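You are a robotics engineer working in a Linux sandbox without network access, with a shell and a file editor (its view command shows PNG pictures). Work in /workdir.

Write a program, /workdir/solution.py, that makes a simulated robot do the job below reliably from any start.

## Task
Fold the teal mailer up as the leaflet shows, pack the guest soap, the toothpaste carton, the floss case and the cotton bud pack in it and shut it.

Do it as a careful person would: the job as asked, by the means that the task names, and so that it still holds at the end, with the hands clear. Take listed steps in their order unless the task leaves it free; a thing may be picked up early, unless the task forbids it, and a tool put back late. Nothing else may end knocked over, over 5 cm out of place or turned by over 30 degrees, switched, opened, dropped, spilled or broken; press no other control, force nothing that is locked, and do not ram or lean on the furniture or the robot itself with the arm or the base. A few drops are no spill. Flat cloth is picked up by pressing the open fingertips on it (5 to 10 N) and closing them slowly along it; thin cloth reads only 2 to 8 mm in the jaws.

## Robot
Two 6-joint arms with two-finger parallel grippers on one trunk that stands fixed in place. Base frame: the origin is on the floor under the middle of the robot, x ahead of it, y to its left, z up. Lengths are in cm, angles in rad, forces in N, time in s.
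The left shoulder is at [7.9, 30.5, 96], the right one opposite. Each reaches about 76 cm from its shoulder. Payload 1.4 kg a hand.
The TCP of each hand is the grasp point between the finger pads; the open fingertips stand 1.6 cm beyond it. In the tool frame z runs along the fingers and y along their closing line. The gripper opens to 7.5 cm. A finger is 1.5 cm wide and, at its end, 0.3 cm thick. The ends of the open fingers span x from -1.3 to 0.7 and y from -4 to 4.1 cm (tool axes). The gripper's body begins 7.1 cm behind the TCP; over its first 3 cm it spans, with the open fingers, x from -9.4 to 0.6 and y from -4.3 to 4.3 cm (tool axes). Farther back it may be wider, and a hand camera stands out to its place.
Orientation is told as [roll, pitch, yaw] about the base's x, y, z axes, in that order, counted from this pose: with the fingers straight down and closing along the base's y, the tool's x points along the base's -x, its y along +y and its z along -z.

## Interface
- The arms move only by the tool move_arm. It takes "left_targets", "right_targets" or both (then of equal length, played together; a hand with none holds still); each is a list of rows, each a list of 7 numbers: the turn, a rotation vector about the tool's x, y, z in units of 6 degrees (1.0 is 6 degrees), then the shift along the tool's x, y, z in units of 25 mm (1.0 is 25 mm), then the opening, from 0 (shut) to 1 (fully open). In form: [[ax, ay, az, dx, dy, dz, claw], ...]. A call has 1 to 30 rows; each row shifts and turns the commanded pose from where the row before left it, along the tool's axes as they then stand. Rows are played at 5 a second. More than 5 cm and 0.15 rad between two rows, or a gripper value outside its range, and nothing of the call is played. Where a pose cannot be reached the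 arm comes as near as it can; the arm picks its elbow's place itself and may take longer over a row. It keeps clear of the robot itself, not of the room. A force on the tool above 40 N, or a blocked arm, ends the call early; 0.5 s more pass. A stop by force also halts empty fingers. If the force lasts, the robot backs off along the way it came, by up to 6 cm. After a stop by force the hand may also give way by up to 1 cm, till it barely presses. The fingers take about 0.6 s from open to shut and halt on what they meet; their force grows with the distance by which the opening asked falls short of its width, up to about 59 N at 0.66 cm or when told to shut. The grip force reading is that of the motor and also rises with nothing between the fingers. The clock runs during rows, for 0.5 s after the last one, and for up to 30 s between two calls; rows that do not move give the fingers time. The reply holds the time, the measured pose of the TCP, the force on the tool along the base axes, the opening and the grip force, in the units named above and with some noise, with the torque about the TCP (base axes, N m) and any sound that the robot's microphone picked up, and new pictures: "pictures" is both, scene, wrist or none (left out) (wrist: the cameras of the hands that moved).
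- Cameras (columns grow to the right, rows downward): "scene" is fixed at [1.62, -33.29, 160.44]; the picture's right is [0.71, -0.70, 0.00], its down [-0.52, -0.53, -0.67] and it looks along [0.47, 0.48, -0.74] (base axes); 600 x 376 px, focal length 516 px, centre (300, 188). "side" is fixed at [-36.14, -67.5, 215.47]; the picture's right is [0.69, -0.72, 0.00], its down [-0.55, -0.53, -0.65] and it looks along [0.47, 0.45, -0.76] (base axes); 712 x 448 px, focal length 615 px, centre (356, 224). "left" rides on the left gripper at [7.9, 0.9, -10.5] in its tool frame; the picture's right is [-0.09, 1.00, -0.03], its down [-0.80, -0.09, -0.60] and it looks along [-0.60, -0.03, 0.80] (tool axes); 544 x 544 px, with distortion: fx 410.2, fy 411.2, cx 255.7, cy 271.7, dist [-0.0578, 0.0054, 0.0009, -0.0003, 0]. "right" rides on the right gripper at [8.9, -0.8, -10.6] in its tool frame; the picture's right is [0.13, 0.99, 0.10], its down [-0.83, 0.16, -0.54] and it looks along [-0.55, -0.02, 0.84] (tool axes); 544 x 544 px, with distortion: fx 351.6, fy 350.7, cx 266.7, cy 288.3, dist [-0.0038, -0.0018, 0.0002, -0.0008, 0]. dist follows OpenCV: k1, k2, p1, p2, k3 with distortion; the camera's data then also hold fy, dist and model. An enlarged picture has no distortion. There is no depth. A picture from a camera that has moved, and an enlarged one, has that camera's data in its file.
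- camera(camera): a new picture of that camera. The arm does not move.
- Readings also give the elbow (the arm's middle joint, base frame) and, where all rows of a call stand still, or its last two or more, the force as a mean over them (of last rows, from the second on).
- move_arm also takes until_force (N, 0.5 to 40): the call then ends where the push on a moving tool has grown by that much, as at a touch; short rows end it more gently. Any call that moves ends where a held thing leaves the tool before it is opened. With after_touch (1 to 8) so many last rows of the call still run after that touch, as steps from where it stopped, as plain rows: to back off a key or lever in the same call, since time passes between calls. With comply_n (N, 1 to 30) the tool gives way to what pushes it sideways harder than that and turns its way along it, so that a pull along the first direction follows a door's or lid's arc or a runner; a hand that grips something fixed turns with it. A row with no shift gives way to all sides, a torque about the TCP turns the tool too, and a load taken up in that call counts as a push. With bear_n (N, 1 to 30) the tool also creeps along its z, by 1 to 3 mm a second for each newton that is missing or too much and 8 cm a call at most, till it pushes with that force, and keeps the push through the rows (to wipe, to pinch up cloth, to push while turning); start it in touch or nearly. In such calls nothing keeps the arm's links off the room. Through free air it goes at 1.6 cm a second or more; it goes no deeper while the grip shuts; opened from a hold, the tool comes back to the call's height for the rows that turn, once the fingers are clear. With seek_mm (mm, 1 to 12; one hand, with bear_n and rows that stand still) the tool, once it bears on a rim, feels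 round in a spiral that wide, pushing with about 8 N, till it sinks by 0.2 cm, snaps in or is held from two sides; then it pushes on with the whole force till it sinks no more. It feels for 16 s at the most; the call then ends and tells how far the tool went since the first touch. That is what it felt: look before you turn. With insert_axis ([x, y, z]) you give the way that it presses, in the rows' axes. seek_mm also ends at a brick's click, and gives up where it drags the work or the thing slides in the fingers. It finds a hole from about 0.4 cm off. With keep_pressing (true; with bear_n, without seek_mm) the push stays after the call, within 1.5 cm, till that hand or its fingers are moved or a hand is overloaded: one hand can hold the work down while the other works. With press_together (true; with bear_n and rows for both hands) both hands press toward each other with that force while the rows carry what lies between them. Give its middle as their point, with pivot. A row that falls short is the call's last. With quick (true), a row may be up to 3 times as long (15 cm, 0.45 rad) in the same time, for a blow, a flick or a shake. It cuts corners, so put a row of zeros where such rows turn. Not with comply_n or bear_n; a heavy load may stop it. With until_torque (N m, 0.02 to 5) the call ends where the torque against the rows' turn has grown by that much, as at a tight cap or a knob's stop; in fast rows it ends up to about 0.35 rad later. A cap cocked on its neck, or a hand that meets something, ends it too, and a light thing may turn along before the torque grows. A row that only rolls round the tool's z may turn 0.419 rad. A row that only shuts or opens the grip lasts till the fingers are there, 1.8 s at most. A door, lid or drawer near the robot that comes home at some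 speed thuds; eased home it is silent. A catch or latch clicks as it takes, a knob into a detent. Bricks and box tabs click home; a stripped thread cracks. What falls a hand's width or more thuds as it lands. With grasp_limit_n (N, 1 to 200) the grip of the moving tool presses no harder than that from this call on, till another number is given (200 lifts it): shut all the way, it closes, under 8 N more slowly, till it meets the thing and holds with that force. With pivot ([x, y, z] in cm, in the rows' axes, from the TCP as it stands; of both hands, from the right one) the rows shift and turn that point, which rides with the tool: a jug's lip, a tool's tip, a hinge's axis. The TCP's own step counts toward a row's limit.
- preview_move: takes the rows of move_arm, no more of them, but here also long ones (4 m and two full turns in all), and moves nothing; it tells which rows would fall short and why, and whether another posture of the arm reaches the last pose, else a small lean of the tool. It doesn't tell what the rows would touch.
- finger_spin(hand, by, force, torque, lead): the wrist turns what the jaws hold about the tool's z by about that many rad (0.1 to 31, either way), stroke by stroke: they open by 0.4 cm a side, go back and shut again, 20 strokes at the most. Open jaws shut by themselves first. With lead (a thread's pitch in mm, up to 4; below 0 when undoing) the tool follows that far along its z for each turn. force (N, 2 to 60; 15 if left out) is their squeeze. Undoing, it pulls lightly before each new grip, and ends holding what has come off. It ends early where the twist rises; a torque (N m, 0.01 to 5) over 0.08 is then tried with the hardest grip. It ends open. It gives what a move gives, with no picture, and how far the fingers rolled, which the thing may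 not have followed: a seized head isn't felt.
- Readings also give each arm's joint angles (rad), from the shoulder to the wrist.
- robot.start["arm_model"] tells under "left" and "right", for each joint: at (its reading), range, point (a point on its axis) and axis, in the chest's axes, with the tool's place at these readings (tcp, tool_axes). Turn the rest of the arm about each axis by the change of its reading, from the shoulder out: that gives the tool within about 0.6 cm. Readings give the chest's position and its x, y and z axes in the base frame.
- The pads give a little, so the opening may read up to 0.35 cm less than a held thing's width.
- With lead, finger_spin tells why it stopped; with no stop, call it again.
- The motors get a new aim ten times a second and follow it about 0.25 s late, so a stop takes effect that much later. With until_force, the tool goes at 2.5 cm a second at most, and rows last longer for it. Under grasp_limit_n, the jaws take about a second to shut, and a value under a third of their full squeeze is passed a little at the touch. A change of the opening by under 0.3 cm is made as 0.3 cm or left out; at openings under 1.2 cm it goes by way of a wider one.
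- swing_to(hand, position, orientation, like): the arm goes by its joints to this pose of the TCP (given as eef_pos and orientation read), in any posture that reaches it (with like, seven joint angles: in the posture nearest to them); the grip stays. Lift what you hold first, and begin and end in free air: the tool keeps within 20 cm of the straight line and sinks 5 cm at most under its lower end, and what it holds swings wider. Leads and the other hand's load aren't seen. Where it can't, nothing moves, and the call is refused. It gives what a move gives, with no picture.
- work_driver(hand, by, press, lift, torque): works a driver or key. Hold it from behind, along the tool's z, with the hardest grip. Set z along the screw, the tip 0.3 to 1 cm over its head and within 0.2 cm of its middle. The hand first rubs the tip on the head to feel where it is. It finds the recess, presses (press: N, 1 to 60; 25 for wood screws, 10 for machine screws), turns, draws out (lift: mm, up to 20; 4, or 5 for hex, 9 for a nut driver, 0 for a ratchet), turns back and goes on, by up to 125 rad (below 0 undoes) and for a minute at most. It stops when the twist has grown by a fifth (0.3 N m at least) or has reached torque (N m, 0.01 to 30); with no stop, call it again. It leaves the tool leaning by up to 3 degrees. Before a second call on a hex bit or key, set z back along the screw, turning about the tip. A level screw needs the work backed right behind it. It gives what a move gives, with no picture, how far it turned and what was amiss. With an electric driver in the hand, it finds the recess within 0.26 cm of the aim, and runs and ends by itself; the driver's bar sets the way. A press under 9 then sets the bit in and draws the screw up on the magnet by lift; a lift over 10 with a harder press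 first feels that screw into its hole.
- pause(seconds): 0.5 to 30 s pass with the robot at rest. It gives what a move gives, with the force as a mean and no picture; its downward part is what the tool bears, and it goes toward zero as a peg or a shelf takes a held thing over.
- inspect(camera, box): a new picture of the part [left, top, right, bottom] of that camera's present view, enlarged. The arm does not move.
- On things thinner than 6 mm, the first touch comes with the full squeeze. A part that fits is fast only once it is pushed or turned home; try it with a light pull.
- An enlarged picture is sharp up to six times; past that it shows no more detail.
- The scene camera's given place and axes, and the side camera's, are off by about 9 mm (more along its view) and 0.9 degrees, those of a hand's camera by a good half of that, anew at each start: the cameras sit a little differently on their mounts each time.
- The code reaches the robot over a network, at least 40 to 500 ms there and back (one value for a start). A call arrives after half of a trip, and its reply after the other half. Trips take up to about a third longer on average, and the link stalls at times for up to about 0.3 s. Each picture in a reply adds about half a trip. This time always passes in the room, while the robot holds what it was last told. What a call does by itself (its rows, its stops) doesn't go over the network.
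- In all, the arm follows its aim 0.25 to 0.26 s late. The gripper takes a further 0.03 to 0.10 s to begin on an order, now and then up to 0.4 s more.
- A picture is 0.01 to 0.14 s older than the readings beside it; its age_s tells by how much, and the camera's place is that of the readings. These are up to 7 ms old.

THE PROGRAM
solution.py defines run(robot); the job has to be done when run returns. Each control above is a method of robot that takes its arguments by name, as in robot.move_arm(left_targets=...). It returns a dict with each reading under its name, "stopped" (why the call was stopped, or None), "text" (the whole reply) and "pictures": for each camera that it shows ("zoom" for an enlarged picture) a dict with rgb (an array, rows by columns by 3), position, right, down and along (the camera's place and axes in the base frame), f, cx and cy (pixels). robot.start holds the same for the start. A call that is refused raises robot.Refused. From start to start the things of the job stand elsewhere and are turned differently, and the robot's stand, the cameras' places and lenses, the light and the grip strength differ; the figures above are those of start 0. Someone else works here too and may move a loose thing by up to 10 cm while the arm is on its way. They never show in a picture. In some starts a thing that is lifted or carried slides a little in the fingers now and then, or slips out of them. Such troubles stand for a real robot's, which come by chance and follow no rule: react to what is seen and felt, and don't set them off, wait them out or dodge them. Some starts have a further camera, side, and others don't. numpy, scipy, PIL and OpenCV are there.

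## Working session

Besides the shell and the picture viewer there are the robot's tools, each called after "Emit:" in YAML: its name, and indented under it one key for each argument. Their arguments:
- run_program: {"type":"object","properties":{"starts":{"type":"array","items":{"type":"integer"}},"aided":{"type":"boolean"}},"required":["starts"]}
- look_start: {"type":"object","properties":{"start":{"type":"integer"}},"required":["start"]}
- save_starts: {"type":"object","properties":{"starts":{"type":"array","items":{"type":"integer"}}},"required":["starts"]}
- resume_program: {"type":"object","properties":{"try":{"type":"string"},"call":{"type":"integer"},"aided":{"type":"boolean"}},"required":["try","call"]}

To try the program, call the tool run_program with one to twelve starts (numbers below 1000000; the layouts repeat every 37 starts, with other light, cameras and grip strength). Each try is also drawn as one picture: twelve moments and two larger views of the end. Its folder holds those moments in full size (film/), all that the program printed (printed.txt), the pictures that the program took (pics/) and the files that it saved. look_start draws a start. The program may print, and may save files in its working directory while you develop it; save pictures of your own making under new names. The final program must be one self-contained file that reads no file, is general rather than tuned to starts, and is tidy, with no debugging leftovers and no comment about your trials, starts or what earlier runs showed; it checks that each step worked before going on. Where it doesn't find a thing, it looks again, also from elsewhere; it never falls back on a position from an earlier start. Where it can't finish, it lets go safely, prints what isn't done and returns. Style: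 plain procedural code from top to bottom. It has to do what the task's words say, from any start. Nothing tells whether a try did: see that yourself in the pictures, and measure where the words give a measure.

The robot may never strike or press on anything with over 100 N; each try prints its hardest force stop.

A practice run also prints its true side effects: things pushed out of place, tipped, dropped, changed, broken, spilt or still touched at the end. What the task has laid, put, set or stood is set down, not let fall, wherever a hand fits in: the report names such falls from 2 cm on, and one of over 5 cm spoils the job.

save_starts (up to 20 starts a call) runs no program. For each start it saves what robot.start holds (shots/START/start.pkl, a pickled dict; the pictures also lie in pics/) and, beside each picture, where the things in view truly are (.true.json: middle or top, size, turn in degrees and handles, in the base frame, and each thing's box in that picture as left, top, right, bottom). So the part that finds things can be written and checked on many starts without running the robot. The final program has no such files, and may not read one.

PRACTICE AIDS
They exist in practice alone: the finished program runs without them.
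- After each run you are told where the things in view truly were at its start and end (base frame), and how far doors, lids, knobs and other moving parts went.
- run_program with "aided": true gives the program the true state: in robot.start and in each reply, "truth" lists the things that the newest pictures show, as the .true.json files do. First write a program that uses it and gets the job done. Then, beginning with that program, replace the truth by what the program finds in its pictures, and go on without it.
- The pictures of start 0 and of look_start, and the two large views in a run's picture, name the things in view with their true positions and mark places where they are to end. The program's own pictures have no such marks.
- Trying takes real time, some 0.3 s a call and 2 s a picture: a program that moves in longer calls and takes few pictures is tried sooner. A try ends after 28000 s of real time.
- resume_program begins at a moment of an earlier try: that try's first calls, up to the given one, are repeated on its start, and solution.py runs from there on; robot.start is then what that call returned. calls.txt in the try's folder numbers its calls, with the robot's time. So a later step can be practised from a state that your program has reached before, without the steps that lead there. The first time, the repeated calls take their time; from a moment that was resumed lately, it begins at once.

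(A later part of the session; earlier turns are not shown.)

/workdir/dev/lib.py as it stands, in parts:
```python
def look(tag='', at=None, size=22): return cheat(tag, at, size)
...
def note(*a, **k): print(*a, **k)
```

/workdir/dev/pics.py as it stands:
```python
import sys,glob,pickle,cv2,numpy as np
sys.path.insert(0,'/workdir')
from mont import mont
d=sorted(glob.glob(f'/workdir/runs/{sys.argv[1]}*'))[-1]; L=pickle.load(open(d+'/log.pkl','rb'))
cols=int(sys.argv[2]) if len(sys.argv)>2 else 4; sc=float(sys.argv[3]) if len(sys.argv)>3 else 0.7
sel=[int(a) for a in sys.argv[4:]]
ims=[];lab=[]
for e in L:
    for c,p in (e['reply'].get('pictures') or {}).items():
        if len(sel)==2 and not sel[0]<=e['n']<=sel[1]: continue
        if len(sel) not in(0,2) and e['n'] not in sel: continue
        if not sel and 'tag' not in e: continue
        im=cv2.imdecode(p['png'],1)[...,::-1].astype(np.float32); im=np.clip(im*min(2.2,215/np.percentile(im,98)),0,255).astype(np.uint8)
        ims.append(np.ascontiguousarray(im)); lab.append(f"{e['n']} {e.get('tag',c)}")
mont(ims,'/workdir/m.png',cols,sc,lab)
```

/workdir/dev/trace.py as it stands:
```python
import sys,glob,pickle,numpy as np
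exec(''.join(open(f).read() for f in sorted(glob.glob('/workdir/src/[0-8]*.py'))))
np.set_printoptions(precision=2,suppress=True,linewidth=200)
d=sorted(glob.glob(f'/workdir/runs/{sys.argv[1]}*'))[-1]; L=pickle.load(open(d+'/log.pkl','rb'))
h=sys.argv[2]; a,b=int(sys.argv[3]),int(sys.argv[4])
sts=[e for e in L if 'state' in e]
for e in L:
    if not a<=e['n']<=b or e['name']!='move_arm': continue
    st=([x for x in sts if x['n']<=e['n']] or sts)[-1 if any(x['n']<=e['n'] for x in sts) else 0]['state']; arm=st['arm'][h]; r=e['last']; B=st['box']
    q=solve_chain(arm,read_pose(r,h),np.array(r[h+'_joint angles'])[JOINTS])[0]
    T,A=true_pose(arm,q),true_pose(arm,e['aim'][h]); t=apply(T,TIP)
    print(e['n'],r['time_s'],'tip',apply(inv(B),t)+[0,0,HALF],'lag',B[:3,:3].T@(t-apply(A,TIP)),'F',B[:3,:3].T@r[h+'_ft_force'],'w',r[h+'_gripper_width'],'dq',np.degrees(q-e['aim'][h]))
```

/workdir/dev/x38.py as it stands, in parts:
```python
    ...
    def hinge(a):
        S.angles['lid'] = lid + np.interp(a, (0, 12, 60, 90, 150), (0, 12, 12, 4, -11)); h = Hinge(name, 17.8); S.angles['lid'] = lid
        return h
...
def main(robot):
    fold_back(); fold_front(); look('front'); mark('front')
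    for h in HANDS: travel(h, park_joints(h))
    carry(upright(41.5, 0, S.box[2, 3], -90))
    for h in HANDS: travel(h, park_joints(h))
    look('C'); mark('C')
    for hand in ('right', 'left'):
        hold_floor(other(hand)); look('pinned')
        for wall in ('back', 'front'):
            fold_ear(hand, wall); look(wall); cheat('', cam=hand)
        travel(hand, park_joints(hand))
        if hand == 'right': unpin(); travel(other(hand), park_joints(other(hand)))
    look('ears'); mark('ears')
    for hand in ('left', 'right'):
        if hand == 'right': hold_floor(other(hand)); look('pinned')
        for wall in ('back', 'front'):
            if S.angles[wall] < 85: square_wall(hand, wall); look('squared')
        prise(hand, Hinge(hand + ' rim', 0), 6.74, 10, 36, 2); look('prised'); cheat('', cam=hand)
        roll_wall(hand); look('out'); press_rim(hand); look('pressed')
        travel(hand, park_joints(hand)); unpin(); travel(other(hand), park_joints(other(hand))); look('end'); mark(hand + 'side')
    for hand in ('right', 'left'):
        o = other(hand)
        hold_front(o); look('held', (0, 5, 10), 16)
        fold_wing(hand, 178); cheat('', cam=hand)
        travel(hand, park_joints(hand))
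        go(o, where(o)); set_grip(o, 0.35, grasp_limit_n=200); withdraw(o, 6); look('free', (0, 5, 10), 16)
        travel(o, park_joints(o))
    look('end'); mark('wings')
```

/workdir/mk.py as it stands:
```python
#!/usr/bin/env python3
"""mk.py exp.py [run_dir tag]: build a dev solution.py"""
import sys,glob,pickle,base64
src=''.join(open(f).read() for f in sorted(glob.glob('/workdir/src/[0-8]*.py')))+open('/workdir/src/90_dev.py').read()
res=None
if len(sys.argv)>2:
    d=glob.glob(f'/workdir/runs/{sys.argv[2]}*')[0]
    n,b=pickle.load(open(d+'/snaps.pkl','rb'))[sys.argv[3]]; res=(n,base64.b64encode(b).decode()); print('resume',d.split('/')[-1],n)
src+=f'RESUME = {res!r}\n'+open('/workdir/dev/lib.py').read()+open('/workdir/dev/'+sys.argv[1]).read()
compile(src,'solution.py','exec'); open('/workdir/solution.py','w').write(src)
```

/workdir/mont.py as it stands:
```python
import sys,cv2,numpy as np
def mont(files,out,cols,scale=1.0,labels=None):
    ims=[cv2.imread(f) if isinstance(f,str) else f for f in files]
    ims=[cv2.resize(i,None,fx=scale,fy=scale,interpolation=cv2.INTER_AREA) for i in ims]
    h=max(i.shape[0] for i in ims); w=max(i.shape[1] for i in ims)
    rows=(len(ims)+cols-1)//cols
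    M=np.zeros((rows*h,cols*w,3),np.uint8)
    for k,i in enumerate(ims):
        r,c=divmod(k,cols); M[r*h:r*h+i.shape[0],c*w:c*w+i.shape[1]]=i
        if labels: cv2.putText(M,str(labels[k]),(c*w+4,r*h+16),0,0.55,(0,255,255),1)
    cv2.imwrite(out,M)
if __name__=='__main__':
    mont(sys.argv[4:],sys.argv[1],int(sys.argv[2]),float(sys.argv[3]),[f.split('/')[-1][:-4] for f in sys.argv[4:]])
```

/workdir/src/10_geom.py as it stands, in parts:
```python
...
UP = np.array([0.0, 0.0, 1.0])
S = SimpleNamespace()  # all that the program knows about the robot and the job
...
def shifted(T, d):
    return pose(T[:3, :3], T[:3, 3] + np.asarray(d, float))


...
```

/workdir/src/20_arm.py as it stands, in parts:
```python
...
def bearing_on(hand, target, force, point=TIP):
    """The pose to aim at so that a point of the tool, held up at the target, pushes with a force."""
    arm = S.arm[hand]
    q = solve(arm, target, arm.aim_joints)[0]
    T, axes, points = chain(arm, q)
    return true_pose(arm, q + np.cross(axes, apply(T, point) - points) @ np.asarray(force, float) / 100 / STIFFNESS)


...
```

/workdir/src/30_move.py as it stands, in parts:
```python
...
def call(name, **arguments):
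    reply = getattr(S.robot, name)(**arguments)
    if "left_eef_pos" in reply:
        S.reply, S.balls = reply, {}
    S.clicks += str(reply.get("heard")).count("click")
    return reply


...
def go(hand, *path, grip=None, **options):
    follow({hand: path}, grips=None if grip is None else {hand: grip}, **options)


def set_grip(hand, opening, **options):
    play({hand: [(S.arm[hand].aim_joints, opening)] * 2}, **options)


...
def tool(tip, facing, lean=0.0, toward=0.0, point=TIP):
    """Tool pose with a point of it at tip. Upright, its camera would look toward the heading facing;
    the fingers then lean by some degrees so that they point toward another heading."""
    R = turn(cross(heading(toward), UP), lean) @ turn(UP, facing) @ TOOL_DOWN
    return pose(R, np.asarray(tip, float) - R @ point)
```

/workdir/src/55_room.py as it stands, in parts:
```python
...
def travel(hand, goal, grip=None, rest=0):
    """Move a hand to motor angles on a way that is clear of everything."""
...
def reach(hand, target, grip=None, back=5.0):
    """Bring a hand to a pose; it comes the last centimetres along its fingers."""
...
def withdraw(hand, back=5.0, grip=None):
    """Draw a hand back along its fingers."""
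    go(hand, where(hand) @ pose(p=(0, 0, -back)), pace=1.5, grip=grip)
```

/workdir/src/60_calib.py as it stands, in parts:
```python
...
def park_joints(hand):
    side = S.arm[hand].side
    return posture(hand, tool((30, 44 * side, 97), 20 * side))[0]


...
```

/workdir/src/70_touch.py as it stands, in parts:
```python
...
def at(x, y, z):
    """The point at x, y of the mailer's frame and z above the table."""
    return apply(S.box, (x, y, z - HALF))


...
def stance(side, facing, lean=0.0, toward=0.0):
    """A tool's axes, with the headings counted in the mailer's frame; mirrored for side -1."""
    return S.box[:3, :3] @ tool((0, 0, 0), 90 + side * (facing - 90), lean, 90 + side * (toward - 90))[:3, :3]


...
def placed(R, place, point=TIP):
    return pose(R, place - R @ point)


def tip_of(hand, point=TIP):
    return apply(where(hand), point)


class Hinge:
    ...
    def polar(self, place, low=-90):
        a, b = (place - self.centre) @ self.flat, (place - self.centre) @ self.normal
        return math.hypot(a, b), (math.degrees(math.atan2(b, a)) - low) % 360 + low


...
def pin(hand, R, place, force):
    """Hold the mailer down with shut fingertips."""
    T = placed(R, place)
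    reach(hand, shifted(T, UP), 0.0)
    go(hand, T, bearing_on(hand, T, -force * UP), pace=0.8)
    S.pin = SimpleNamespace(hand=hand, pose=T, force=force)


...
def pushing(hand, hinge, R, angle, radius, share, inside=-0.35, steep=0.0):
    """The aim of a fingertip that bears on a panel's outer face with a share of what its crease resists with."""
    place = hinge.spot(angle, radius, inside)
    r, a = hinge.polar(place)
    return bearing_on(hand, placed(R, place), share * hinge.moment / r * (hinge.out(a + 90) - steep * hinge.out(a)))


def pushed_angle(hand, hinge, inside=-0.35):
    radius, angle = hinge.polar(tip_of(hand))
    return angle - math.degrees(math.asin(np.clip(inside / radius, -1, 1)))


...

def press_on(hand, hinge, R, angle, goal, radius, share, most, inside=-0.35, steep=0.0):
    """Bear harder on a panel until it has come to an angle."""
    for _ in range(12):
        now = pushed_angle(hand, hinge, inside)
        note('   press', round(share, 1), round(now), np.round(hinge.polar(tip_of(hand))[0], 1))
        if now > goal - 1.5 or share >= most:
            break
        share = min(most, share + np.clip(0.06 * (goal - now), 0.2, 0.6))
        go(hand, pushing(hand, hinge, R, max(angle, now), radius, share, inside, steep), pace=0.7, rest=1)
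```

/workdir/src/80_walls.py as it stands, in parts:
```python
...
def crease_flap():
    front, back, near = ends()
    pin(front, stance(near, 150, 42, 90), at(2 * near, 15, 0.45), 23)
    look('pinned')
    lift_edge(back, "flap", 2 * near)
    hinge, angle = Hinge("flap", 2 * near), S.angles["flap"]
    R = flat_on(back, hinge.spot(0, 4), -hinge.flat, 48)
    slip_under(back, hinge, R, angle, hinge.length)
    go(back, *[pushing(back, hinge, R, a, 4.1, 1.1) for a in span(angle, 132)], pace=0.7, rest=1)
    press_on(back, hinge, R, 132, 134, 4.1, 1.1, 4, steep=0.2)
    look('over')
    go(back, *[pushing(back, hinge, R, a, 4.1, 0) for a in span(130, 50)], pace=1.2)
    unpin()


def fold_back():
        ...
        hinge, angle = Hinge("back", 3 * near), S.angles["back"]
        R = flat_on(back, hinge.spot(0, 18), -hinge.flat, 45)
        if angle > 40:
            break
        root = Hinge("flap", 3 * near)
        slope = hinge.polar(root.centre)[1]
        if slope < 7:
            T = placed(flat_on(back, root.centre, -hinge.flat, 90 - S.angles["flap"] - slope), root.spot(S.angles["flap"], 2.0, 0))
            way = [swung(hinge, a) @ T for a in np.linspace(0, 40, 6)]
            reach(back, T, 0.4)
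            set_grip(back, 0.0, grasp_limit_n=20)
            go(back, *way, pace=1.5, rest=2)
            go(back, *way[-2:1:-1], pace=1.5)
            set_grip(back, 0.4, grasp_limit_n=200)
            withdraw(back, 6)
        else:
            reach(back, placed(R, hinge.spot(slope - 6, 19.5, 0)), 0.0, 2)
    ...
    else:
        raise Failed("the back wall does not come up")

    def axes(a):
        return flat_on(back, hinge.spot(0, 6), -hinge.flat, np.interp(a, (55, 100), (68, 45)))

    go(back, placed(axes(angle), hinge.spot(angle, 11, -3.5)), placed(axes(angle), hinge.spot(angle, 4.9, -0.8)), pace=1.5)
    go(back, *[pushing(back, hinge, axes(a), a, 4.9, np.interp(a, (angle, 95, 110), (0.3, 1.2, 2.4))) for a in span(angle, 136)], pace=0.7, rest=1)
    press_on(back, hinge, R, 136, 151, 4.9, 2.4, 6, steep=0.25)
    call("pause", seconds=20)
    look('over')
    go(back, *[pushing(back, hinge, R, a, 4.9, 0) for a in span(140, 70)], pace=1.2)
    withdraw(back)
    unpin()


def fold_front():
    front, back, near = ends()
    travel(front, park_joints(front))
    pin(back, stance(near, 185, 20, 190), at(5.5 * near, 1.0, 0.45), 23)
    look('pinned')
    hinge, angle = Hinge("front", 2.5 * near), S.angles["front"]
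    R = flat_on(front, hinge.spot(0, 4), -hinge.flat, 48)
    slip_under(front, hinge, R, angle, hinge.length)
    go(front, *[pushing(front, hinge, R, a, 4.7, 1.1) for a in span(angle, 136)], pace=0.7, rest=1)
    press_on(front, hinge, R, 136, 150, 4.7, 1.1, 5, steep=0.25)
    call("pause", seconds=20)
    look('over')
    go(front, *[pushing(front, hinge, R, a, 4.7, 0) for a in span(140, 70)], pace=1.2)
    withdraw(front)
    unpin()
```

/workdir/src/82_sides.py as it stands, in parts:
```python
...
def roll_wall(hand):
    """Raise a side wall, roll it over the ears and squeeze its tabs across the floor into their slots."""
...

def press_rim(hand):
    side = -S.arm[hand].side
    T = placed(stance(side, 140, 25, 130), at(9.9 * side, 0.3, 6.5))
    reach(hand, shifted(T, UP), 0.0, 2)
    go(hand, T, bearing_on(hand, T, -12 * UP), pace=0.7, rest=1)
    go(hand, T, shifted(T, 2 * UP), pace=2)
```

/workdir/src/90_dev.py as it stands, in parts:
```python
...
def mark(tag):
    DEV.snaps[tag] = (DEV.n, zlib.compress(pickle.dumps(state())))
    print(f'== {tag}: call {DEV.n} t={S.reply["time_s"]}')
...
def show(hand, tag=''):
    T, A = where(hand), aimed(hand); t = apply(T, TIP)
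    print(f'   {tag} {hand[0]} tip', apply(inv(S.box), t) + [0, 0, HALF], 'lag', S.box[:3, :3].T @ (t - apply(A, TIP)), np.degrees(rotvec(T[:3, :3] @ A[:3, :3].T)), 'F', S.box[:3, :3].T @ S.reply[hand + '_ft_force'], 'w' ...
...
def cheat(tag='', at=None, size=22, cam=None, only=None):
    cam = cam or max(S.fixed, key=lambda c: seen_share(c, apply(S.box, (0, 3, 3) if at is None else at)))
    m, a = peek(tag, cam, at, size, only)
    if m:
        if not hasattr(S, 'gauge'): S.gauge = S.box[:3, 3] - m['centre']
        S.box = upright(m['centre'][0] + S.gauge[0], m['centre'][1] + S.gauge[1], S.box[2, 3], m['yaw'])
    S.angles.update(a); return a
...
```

View /workdir/m.png

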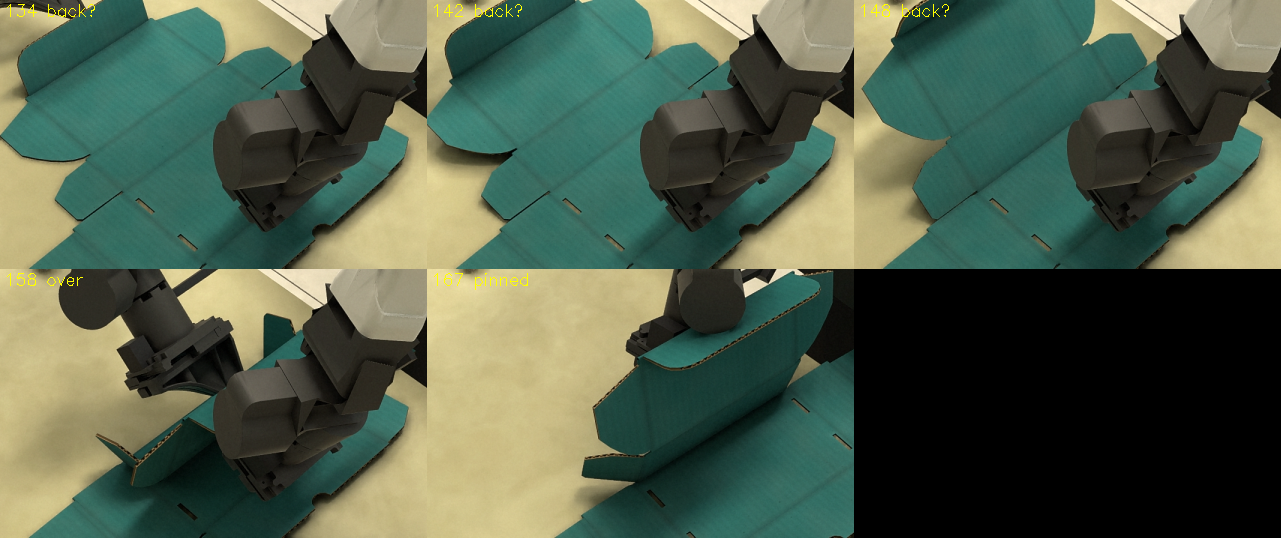

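```bash
cd /workdir; grep -h -B3 -A2 "over" runs/041*/printed.txt | cut -c1-260 | head -20; grep -l "back=15[0-9]" runs/*/printed.txt; grep -h "back=15[0-9]" runs/*/printed.txt | cut -c1-250; python3 dev/trace.py 057 right 149 158 | cut -c1-110
```

```text
   press 4.2 143 5.2
   press 4.7 146 5.2
   press 5.0 150 5.1
[192] over ([40.4, 6.6, 73.6], -175.0, 0) {'back': 148.8, 'front': 26.5, 'lid': -45.0, 'right back ear': -36.0, 'flap': 51.3, 'left back ear': -36.0}
[197] back ([40.4, 6.6, 73.6], -175.0, 0) {'lid': -23.1, 'front': 26.5, 'back': 85.1, 'flap': 57.9, 'right back ear': -17.9}
== back: call 197 t=342.1
--
   press 2.7 141 4.4
   press 3.0 144 4.4
   press 3.2 145 4.4
[214] over ([40.4, 6.6, 73.6], -175.0, 0) {'front': 144.5, 'right front ear': -22.9, 'back': 85.1, 'right back ear': -17.9, 'lid': -23.1, 'left front ear': -22.9}
[219] front ([40.4, 6.5, 73.6], -175.0, 0) {'right back ear': -17.9, 'front': 86.2, 'right front ear': -10.2, 'back': 84.8, 'lid': -23.1, 'flap': 57.9}
== front: call 219 t=405.2
runs/057_start12/printed.txt
[158] over ([40.5, 6.6, 73.6], -175.0, 0) back=158.2 flap=60.3 LbackE=-69.3 lid=-52.5 RbackE=-69.3
149 261.0 tip [ 2.91 10.04  3.4 ] lag [-0.09  0.09  0.38] F [-0.29 -0.87  0.1 ] w 0.0 dq [-0.23 -0.55  0.42 -0
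150 266.6 tip [3.57 2.32 4.45] lag [-0.36  0.56  2.11] F [2.22 6.8  7.7 ] w 0.0 dq [-1.62 -2.39  0.25  1.98 -2
151 268.2 tip [3.55 2.26 4.14] lag [-0.95 -0.64  3.67] F [0.96 5.33 9.3 ] w 0.0 dq [-1.33 -3.35 -0.29  0.4  -5
152 269.4 tip [3.56 2.08 3.98] lag [-1.26 -0.9   4.18] F [-0.03  4.53 12.  ] w 0.0 dq [-1.47 -3.66 -0.56  0.11
153 270.6 tip [3.59 1.94 3.77] lag [-1.64 -1.36  5.09] F [ 1.35  7.1  12.7 ] w 0.0 dq [-1.59 -4.42 -0.82 -0.19
154 271.7 tip [3.61 1.72 3.4 ] lag [-2.07 -2.04  5.91] F [ 0.87  6.34 13.6 ] w 0.0 dq [-1.56 -4.94 -1.2  -0.86
155 273.1 tip [3.59 1.59 3.14] lag [-2.51 -2.9   6.94] F [ 1.04  5.12 17.  ] w 0.0 dq [ -1.48  -5.66  -1.6   -
156 274.3 tip [3.61 1.45 2.92] lag [-2.81 -3.61  7.59] F [ 0.43  5.08 19.5 ] w 0.0 dq [ -1.28  -6.13  -1.85  -
```

```bash
cd /workdir; python3 - <<'E'
s=open('src/70_touch.py').read()
a=s.index("def press_on")
s=s[:a]+'''def press_on(hand, hinge, R, goal, radius, share, most, seconds):
    """Bear harder on a panel until it has come to an angle, and keep it there while the crease sets."""
    for _ in range(24):
        now = pushed_angle(hand, hinge)
        note(f' {share:.1f}/{now:.0f}/{hinge.polar(tip_of(hand))[0]:.1f}', end='')
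        if seconds <= 0 or hinge.polar(tip_of(hand))[0] < 0.6 * radius:
            break
        if now > goal + 1.5 or now < goal - 1.5 and share < most:
            share = min(most, share + np.sign(goal - now) * np.clip(0.06 * abs(goal - now), 0.25, 0.6))
            go(hand, pushing(hand, hinge, R, np.clip(now, goal - 12, goal), radius, share, steep=0.25), pace=0.7, rest=1)
        if now > goal - 1.5 or share >= most:
            call("pause", seconds=2)
            seconds -= 2.5
    note()


'''
open('src/70_touch.py','w').write(s)
s=open('src/80_walls.py').read()
s=s.replace("press_on(back, hinge, R, 132, 134, 4.1, 1.1, 4, steep=0.2)","press_on(back, hinge, R, 134, 4.1, 1.1, 4, 2)")
s=s.replace("""press_on(back, hinge, R, 136, 151, 4.9, 2.4, 6, steep=0.25)
    call("pause", seconds=20)""","press_on(back, hinge, R, 147, 4.8, 2.4, 6, 15)")
s=s.replace("""press_on(front, hinge, R, 136, 150, 4.7, 1.1, 5, steep=0.25)
    call("pause", seconds=20)""","press_on(front, hinge, R, 147, 4.7, 1.1, 5, 15)")
s=s.replace("""    travel(front, park_joints(front))
    pin(back, stance(near, 185""","""    travel(front, park_joints(front))
    look('back')
    pin(back, stance(near, 185""")
s=s.replace("np.linspace(0, 40, 6)","np.linspace(0, 46, 6)")
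open('src/80_walls.py','w').write(s)
E
./mk.py x38.py 056 flap
```

```text
resume 056_start12 130
```

Emit:
resume_program:
  try: "056_start12"
  call: 130
  aided: true

```text
start 12: the program ran to its end; ended at 236 s after 7 calls; force stops 0; side effects: kit box is still touched; kit box flap is still touched; picture: runs/058_start12/film.png
truly, at the start (base frame, cm): teal mailer middle [43.4, -0.2, 73.6], turned -156.0 degrees; guest soap middle [31.8, -34.0, 74.5], turned 145.0 degrees; teal mailer inside top [43.6, -0.6, 73.8], turned -156.0 degrees; toothpaste carton middle [44.9, 27.2, 74.5], turned 177.0 degrees; floss case middle [40.2, -30.4, 74.3], turned -172.0 degrees; cotton bud pack middle [28.5, 38.1, 74.4], turned 172.0 degrees; teal mailer right front ear middle [28.3, 2.8, 73.6], turned to -0.0 degrees (shut 90.0, open 0.0); teal mailer front wall middle [39.8, 8.0, 73.6], turned to 0.0 degrees (shut 90.0, open 0.0); teal mailer right back ear middle [35.4, -13.3, 73.6], turned to 0.0 degrees (shut 90.0, open 0.0); teal mailer right wall top middle [28.0, -6.9, 73.6], turned to 0.0 degrees (shut 90.0, open 0.0); teal mailer right outer wall middle [31.1, -5.6, 73.6], turned to -0.0 degrees (shut 90.0, open 0.0); teal mailer right inner wall middle [25.0, -8.3, 73.6], turned to 0.0 degrees (shut 90.0, open 0.0); teal mailer right lid wing middle [40.1, -21.1, 73.6], turned to 0.0 degrees (shut 90.0, open 0.0); teal mailer back wall middle [47.0, -8.4, 73.6], turned to -0.0 degrees (shut 90.0, open 0.0); teal mailer left front ear middle [51.4, 13.0, 73.6], turned to -0.0 degrees (shut 90.0, open 0.0); teal mailer lid middle [50.5, -16.4, 73.6], turned to -0.0 degrees (shut 90.0, open 0.0)
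truly, at the end (base frame, cm): teal mailer middle [40.5, 6.6, 73.6], turned -174.0 degrees; guest soap middle [31.8, -34.0, 74.5], turned 145.0 degrees; teal mailer inside top [40.5, 6.2, 73.8], turned -174.0 degrees; toothpaste carton middle [44.9, 27.2, 74.5], turned 177.0 degrees; floss case middle [40.2, -30.4, 74.3], turned -172.0 degrees; cotton bud pack middle [28.5, 38.1, 74.4], turned 172.0 degrees; teal mailer tuck flap middle [42.8, -17.6, 76.2], turned to 71.6 degrees (shut 90.0, open 0.0); teal mailer front wall middle [39.6, 15.4, 74.1], turned to 8.2 degrees (shut 90.0, open 0.0); teal mailer lid middle [42.2, -11.1, 73.6], turned to -0.1 degrees (shut 90.0, open 0.0); teal mailer right outer wall middle [27.2, 5.3, 73.6], turned to 0.0 degrees (shut 90.0, open 0.0); teal mailer right front ear middle [27.1, 14.1, 74.0], turned to 0.0 degrees (shut 90.0, open 0.0); teal mailer right lid wing middle [30.8, -12.3, 73.6], turned to 0.1 degrees (shut 90.0, open 0.0); teal mailer back wall middle [41.4, -2.3, 73.6], turned to 0.1 degrees (shut 90.0, open 0.0); teal mailer right wall top middle [23.8, 5.0, 73.6], turned to -0.0 degrees (shut 90.0, open 0.0); teal mailer right back ear middle [28.8, -3.4, 73.6], turned to 0.0 degrees (shut 90.0, open 0.0); teal mailer left lid wing middle [53.6, -10.1, 73.6], turned to 0.0 degrees (shut 90.0, open 0.0)
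truly, parts that move: teal mailer right front ear turns from 90 (shut) to 0 (open) degrees: -0 at the start, -0 to -0 on the way, 0 at the end; teal mailer front wall turns from 90 (shut) to 0 (open) degrees: 0 at the start, 0 to 8.2 on the way, 8.2 at the end; teal mailer right back ear turns from 90 (shut) to 0 (open) degrees: 0 at the start, 0 to 0 on the way, 0 at the end; teal mailer right wall top turns from 90 (shut) to 0 (open) degrees: 0 at the start, 0 to 0 on the way, -0 at the end; teal mailer right outer wall turns from 90 (shut) to 0 (open) degrees: -0 at the start, -0 to -0 on the way, 0 at the end; teal mailer right inner wall turns from 90 (shut) to 0 (open) degrees: 0 at the start, 0 to 0 on the way, 0 at the end; teal mailer right lid wing turns from 90 (shut) to 0 (open) degrees: 0 at the start, 0 to 0.1 on the way, 0.1 at the end; teal mailer back wall turns from 90 (shut) to 0 (open) degrees: -0 at the start, -0 to 0.1 on the way, 0.1 at the end
[134] back? ([40.5, 6.6, 73.6], -174.0, 0) 
Traceback (most recent call last):
  File "solution.py", line 1221, in run
    main(robot)
    ~~~~^^^^^^^
  File "solution.py", line 1298, in main
    fold_back(); fold_front(); look('front'); mark('front')
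    ~~~~~~~~~^^
  File "solution.py", line 1039, in fold_back
    go(back, *way, pace=1.5, rest=2)
    ~~^^^^^^^^^^^^^^^^^^^^^^^^^^^^^^
  File "solution.py", line 293, in go
    follow({hand: path}, grips=None if grip is None else {hand: grip}, **options)
    ~~~~~~^^^^^^^^^^^^^^^^^^^^^^^^^^^^^^^^^^^^^^^^^^^^^^^^^^^^^^^^^^^^^^^^^^^^^^^
  File "solution.py", line 286, in follow
    raise Failed(f"the {hand} hand cannot reach {np.round(goal[:3, 3], 1)}")
<run_path>.Failed: the right hand cannot reach [ 40.1 -10.1  89.4]
```

```bash
cd /workdir; sed -i 's/np.linspace(0, 46, 6)/np.linspace(0, 40, 6)/' src/80_walls.py; ./mk.py x38.py 056 flap
```

```text
resume 056_start12 130
```

Emit:
resume_program:
  try: "056_start12"
  call: 130
  aided: true

```text
start 12: the program ran to its end; ended at 774 s after 284 calls; force stops 0; side effects: none; picture: runs/059_start12/film.png
truly, at the start (base frame, cm): teal mailer middle [43.4, -0.2, 73.6], turned -156.0 degrees; guest soap middle [31.8, -34.0, 74.5], turned 145.0 degrees; teal mailer inside top [43.6, -0.6, 73.8], turned -156.0 degrees; toothpaste carton middle [44.9, 27.2, 74.5], turned 177.0 degrees; floss case middle [40.2, -30.4, 74.3], turned -172.0 degrees; cotton bud pack middle [28.5, 38.1, 74.4], turned 172.0 degrees; teal mailer right front ear middle [28.3, 2.8, 73.6], turned to -0.0 degrees (shut 90.0, open 0.0); teal mailer front wall middle [39.8, 8.0, 73.6], turned to 0.0 degrees (shut 90.0, open 0.0); teal mailer right back ear middle [35.4, -13.3, 73.6], turned to 0.0 degrees (shut 90.0, open 0.0); teal mailer right wall top middle [28.0, -6.9, 73.6], turned to 0.0 degrees (shut 90.0, open 0.0); teal mailer right outer wall middle [31.1, -5.6, 73.6], turned to -0.0 degrees (shut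 90.0, open 0.0); teal mailer right inner wall middle [25.0, -8.3, 73.6], turned to 0.0 degrees (shut 90.0, open 0.0); teal mailer right lid wing middle [40.1, -21.1, 73.6], turned to 0.0 degrees (shut 90.0, open 0.0); teal mailer back wall middle [47.0, -8.4, 73.6], turned to -0.0 degrees (shut 90.0, open 0.0); teal mailer left front ear middle [51.4, 13.0, 73.6], turned to -0.0 degrees (shut 90.0, open 0.0); teal mailer lid middle [50.5, -16.4, 73.6], turned to -0.0 degrees (shut 90.0, open 0.0)
truly, at the end (base frame, cm): teal mailer middle [40.2, -0.5, 73.6], turned -91.0 degrees; guest soap middle [31.8, -34.0, 74.5], turned 145.0 degrees; teal mailer inside top [40.6, -0.5, 73.8], turned -91.0 degrees; toothpaste carton middle [45.0, 27.0, 74.5], turned 176.0 degrees; floss case middle [40.2, -30.4, 74.3], turned -172.0 degrees; cotton bud pack middle [28.5, 38.1, 74.4], turned 172.0 degrees; teal mailer left inner wall middle [40.6, 19.5, 74.5], turned to 16.7 degrees (shut 90.0, open 0.0); teal mailer right wall top middle [40.0, -15.1, 78.3], turned to 46.2 degrees (shut 90.0, open 0.0); teal mailer right inner wall middle [40.0, -12.4, 79.9], turned to 64.5 degrees (shut 90.0, open 0.0); teal mailer left wall top middle [40.5, 16.3, 73.7], turned to -1.2 degrees (shut 90.0, open 0.0); teal mailer right lid wing middle [47.4, -11.8, 85.6], turned to 29.5 degrees (shut 90.0, open 0.0); teal mailer right outer wall middle [40.0, -13.0, 75.8], turned to 45.4 degrees (shut 90.0, open 0.0); teal mailer left lid wing middle [47.5, 10.3, 85.7], turned to 38.4 degrees (shut 90.0, open 0.0); teal mailer right front ear middle [36.6, -10.7, 76.7], turned to 84.9 degrees (shut 90.0, open 0.0); teal mailer left front ear middle [36.8, 10.4, 76.7], turned to 71.3 degrees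 (shut 90.0, open 0.0); teal mailer left outer wall middle [40.5, 12.9, 73.7], turned to 0.5 degrees (shut 90.0, open 0.0)
truly, parts that move: teal mailer right front ear turns from 90 (shut) to 0 (open) degrees: -0 at the start, -22.4 to 158.5 on the way, 84.9 at the end; teal mailer front wall turns from 90 (shut) to 0 (open) degrees: 0 at the start, 0 to 144.4 on the way, 86.6 at the end; teal mailer right back ear turns from 90 (shut) to 0 (open) degrees: 0 at the start, -27.3 to 153.2 on the way, 82.1 at the end; teal mailer right wall top turns from 90 (shut) to 0 (open) degrees: 0 at the start, -0.7 to 85.4 on the way, 46.2 at the end; teal mailer right outer wall turns from 90 (shut) to 0 (open) degrees: -0 at the start, -0 to 90.7 on the way, 45.4 at the end; teal mailer right inner wall turns from 90 (shut) to 0 (open) degrees: 0 at the start, 0 to 110.1 on the way, 64.5 at the end; teal mailer right lid wing turns from 90 (shut) to 0 (open) degrees: 0 at the start, -0.5 to 74.5 on the way, 29.5 at the end; teal mailer back wall turns from 90 (shut) to 0 (open) degrees: -0 at the start, -0 to 146.1 on the way, 85.2 at the end
([41.6, 0.7, 73.6], -86.0, 0) 
[262] front ([41.6, 0.7, 73.6], -86.0, 0) front=81.3 LfrontE=81.2
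[263]  ([41.6, 0.7, 73.6], -86.0, 0) 
[265] ears ([41.6, 0.7, 73.6], -86.0, 0) 
== ears: call 265 t=513.6
[270] squared ([41.6, 0.7, 73.6], -86.0, 0) back=82.9 Lwing=-1.0
[275] squared ([41.6, 0.7, 73.6], -86.0, 0) front=86.6
 2/6.4 4/6.4 7/6.5 9/6.4 11/6.5 15/6.5 19/6.5 22/6.5 29/6.5 36/6.5 43/6.5   prise 0.7
[293] prised ([41.6, 0.7, 73.6], -86.0, 0) Linner=10.4
[294]  ([41.6, 0.7, 73.6], -86.0, 0) 
[300] rolled ([41.6, 0.6, 73.6], -86.0, 0) back=80.9 LbackE=83.8 LfrontE=86.0 Linner=16.8 Lrim=-1.3
   squeeze 12 1.97
   squeeze 24 0.24
[305] down ([41.6, 0.5, 73.6], -86.0, 0) back=80.3 front=91.5 LbackE=73.4 LfrontE=88.5
[309] out ([41.6, 0.5, 73.6], -86.0, 0) front=86.6 LbackE=65.3 LfrontE=81.2
[314] pressed ([41.6, 0.5, 73.6], -86.0, 0) LfrontE=71.3
[319] end ([41.6, 0.5, 73.6], -86.0, 0) 
== leftside: call 319 t=599.0
[323] pinned ([41.6, 0.5, 73.6], -86.0, 0) lid=-18.1
[328] squared ([41.6, 0.5, 73.6], -86.0, 0) back=83.6
 2/6.3 4/6.3 5/6.3 8/6.3 10/6.3 13/6.4 19/6.3 22/6.3 29/6.4 35/6.4 39/6.4   prise 1.1
[346] prised ([41.6, 0.5, 73.6], -86.0, 0) Rinner=8.1 Rrim=-0.7
[347]  ([41.6, 0.5, 73.6], -86.0, 0) 
[353] rolled ([41.6, 0.5, 73.6], -86.0, 0) front=85.5 RbackE=89.3 RfrontE=89.3 Rinner=68.2 Router=88.6 Rrim=85.4
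   squeeze 12 2.4
   squeeze 24 1.32
   squeeze 36 0.86
[359] down ([41.7, 0.5, 73.6], -86.0, 0) Rinner=110.1 Router=90.0 Rrim=70.0
[363] out ([41.7, 0.5, 73.6], -86.0, 0) Rinner=109.2
[368] pressed ([41.7, 0.5, 73.6], -86.0, 0) RbackE=86.7 RfrontE=87.6 Rinner=70.2 Router=72.4 Rrim=45.9
[373] end ([41.7, 0.5, 73.6], -86.0, 0) RfrontE=84.8 Rinner=64.6 Router=51.3
== rightside: call 373 t=687.9
w 0.24
[379] held ([40.7, 0.2, 73.6], -89.0, 0) back=81.9 front=89.2 RbackE=82.0 RfrontE=86.1
[384] over ([41.3, 1.2, 73.6], -84.0, 0) front=88.2 lid=-14.8 Rrim=46.2 Rwing=74.5
[387]  ([40.7, 0.8, 73.6], -88.0, 0) back=85.2 front=89.2 Rwing=38.5
[392] free ([40.8, 0.7, 73.6], -88.0, 0) front=86.6 lid=-15.7 RfrontE=84.9
w 0.24
[399] held ([40.4, 0.2, 73.6], -90.0, 0) back=82.8 front=89.5 RfrontE=86.1 Router=48.0
[404] over ([40.9, -1.0, 73.6], -95.0, 0) front=88.8 Lwing=74.6 lid=-14.5 RfrontE=85.3 Router=46.2
[407]  ([40.2, -0.5, 73.6], -91.0, 0) back=85.4 front=89.6 Lwing=38.4 RfrontE=85.9 Router=45.4
[412] free ([40.2, -0.5, 73.6], -91.0, 0) front=86.6 lid=-15.5 RfrontE=84.9 Rwing=29.5
[414] end ([40.2, -0.5, 73.6], -91.0, 0) 
== wings: call 414 t=773.8
```

```bash
cd /workdir; head -24 runs/059*/printed.txt; python3 dev/trace.py 059 left 294 300 | cut -c1-90; python3 dev/trace.py 059 right 352 367 | cut -c1-90; python3 dev/trace.py 059 right 380 385 | cut -c1-90; python3 dev/pics.py 059 3 0.6 293 300 353 359 363 384
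```

```text
[134] back? ([40.5, 6.6, 73.6], -174.0, 0) 
[142] back? ([40.5, 6.6, 73.6], -174.0, 0) back=9.7
[148] back? ([40.5, 6.6, 73.6], -174.0, 0) back=44.3
 2.4/133/5.7 3.0/136/5.6 3.6/139/5.6 4.1/142/5.5 4.4/145/5.5 4.7/147/5.5 4.7/148/5.4 4.7/149/5.4 4.4/149/5.5 4.2/150/5.5 3.9/149/5.5 3.7/150/5.5
[166] over ([40.5, 6.6, 73.6], -175.0, 0) back=146.1 flap=69.1 LbackE=-27.3 lid=-38.3 RbackE=-27.3
[172] back ([40.5, 6.6, 73.6], -175.0, 0) back=84.5 flap=70.8 LbackE=-12.9 lid=-15.6 RbackE=-12.9
[176] pinned ([40.5, 6.6, 73.6], -174.0, 0) 
 1.1/135/4.7 1.7/136/4.7 2.3/139/4.6 2.8/142/4.6 3.1/145/4.5 3.3/146/4.5 3.3/146/4.5 3.3/146/4.5 3.3/146/4.5 3.3/147/4.5 3.3/147/4.5 3.3/147/4.5
[192] over ([40.6, 6.4, 73.6], -175.0, 0) front=144.4 LfrontE=-22.4 RfrontE=-22.4
[197] front ([40.5, 6.4, 73.6], -175.0, 0) front=86.1 RfrontE=-9.9
== front: call 197 t=354.4
   option left 1 0.8
w 0.24
[208] carried ([41.1, 1.2, 73.6], -108.0, 0) back=84.5 LfrontE=-9.9
   option left 1 0.4
   option left -1 1.0
   option right 1 1.0
w 0.24
[216] carried ([40.8, 0.3, 73.6], -90.0, 0) 
[219] C ([40.8, 0.3, 73.6], -90.0, 0) 
== C: call 219 t=408.9
[223] pinned ([40.9, 0.3, 73.6], -90.0, 0) 
[230] back ([40.9, 0.3, 73.6], -90.0, 0) back=75.4 RbackE=82.1
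[231]  ([40.9, 0.3, 73.6], -90.0, 0) 
295 555.2 tip [-26.02  -0.51   2.56] lag [-0.03 -0.22  0.08] F [ 0.11 -1.31  0.9 ] w 0.0 d
296 556.2 tip [-24.46  -0.32   1.86] lag [ 0.05 -0.03  0.71] F [-0.46  0.63  2.9 ] w 0.0 d
297 559.0 tip [-23.1   -0.05   1.2 ] lag [-1.13  0.27  1.97] F [-10.49  -0.87  10.7 ] w 0.
298 565.6 tip [-9.75 -1.11  6.4 ] lag [-0.09 -0.07 -0.12] F [-0.4   1.43 -0.6 ] w 4.48 dq 
299 570.1 tip [-8.76 -0.04  1.61] lag [-0.07 -0.33  0.09] F [-1.14 -2.03  0.9 ] w 3.54 dq 
352 658.3 tip [8.85 0.08 1.85] lag [ 0.14 -0.13  0.36] F [ 0.73 -1.05  1.8 ] w 3.51 dq [ 0
354 659.7 tip [9.45 0.29 1.55] lag [ 0.37 -0.11  0.35] F [ 1.88 -1.84  6.  ] w 2.4 dq [ 0.
355 660.8 tip [9.87 0.27 1.56] lag [ 0.59 -0.12  0.36] F [1.62 0.29 4.  ] w 1.32 dq [-0.15
356 662.0 tip [10.15  0.32  1.56] lag [ 0.33 -0.07  0.36] F [0.61 0.16 2.1 ] w 0.86 dq [ 0
357 663.0 tip [10.22  0.35  1.56] lag [ 0.17 -0.05  0.36] F [-0.06 -0.9   2.9 ] w 0.86 dq 
358 665.4 tip [10.22  0.18  1.37] lag [-1.38  3.1   2.73] F [-0.77 -0.95 10.1 ] w 0.86 dq 
360 666.5 tip [10.06  0.26  1.55] lag [-0.16  0.08  0.18] F [ 0.54 -0.84  1.5 ] w 0.86 dq 
361 667.7 tip [10.14  0.2   1.5 ] lag [-0.08  0.02  0.13] F [-0.36  0.53  0.3 ] w 2.97 dq 
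362 669.3 tip [10.1  -3.39  7.33] lag [ 0.03 -0.03 -0.19] F [-2.22  1.26  0.2 ] w 2.97 dq 
364 671.6 tip [10.45 -0.69  9.21] lag [ 0.   -0.34 -0.1 ] F [ 0.9  -1.47  1.4 ] w 0.0 dq [
365 672.6 tip [10.07 -0.09  7.48] lag [ 0.17 -0.39 -0.02] F [ 0.95 -0.77  0.5 ] w 0.0 dq [
366 675.6 tip [10.21 -0.01  6.52] lag [-1.95  4.1   3.72] F [ 0.85 -0.76 13.2 ] w 0.0 dq [
367 677.0 tip [10.23 -0.21  7.7 ] lag [ 0.33 -0.51 -0.8 ] F [-1.13  0.98 -1.6 ] w 0.0 dq [
380 704.2 tip [16.03 12.04 12.23] lag [ 0.28 -0.2   0.33] F [ 0.1 -1.4 -0.2] w 0.0 dq [-0.
381 705.4 tip [13.44 12.03 10.38] lag [ 0.29 -0.16 -0.03] F [0.8 0.8 0.1] w 0.0 dq [-0.25 
382 710.6 tip [10.38  6.73 12.9 ] lag [ 1.66  1.55 -0.7 ] F [ 3.8  2.3 -1. ] w 0.0 dq [-1.
383 715.2 tip [ 7.19 12.34 11.59] lag [2.   1.44 0.74] F [4.4 0.5 1.9] w 0.0 dq [-1.77 -1.
385 718.1 tip [11.72  4.73 12.71] lag [-0.03 -0.1   0.02] F [-0.15 -2.6  -0.6 ] w 0.0 dq [
```

View /workdir/m.png

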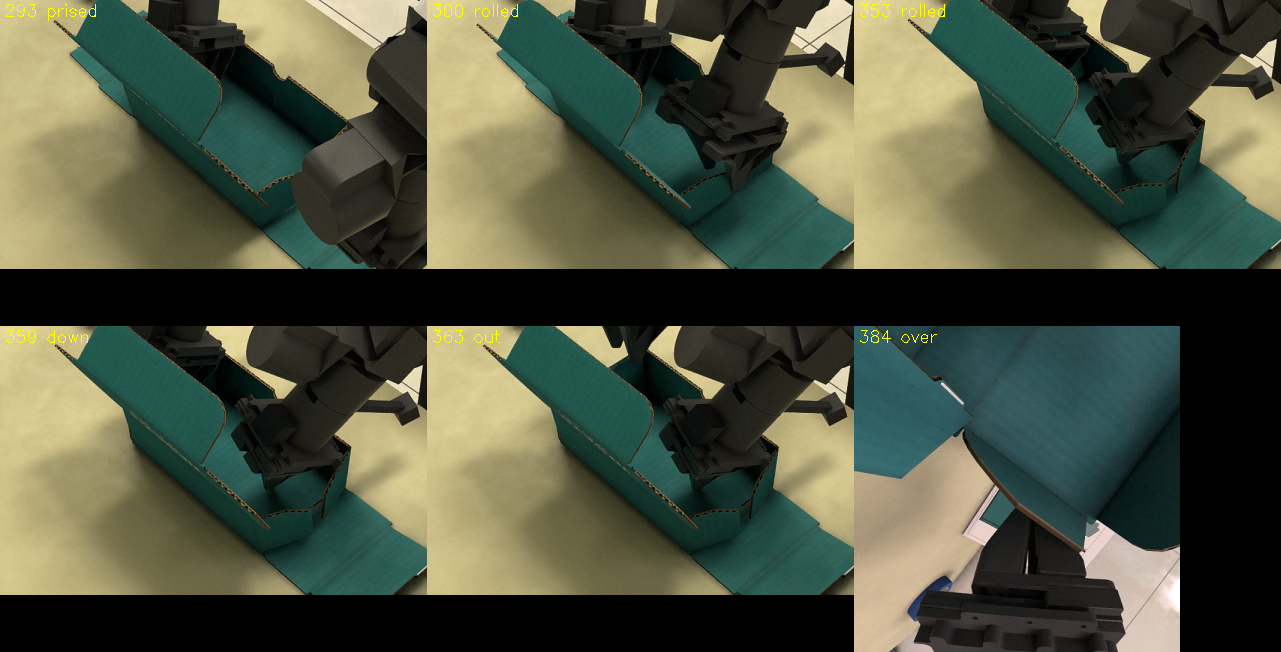

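```bash
cd /workdir; python3 - <<'E'
s=open('src/82_sides.py').read()
a=s.index("def press_rim")
s=s[:a]+'''def press_rim(hand):
    side = -S.arm[hand].side
    T = placed(stance(side, 180, 20, 90), at(9.65 * side, 0, 6.6))
    reach(hand, shifted(T, UP), 0.0, 2)
    go(hand, T, bearing_on(hand, T, -4 * UP), pace=0.5, rest=1)
    for force in (8, 12, 16, 20):
        go(hand, bearing_on(hand, T, -force * UP), pace=0.7, rest=1)
        show(hand); cheat(force, cam=hand)
    go(hand, bearing_on(hand, T, -10 * UP), T, shifted(T, 2 * UP), pace=1)


'''
open('src/82_sides.py','w').write(s)
s=open('dev/x38.py').read()
a=s.index("    fold_back()"); b=s.index("    for hand in ('left', 'right')")
s=s[:a]+'''    g = S.gauge; T = tool((45 + g[0], 27.2 + g[1], S.table + 0.4), -3); reach('left', T, 0.7); set_grip('left', 0, grasp_limit_n=6)
    T2 = tool((45, 48, S.table + 0.4), 0); go('left', shifted(T, 3 * UP), shifted(T2, 3 * UP), T2, pace=1.5); set_grip('left', 0.7, grasp_limit_n=200); withdraw('left', 10); mark('staged')
'''+s[b:]
s=s.replace("roll_wall(hand); look('out');","mark(hand + 'prised'); roll_wall(hand); look('out'); mark(hand + 'out');")
open('dev/x39.py','w').write(s)
E
./mk.py x39.py 059 ears
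```

```text
resume 059_start12 265
```

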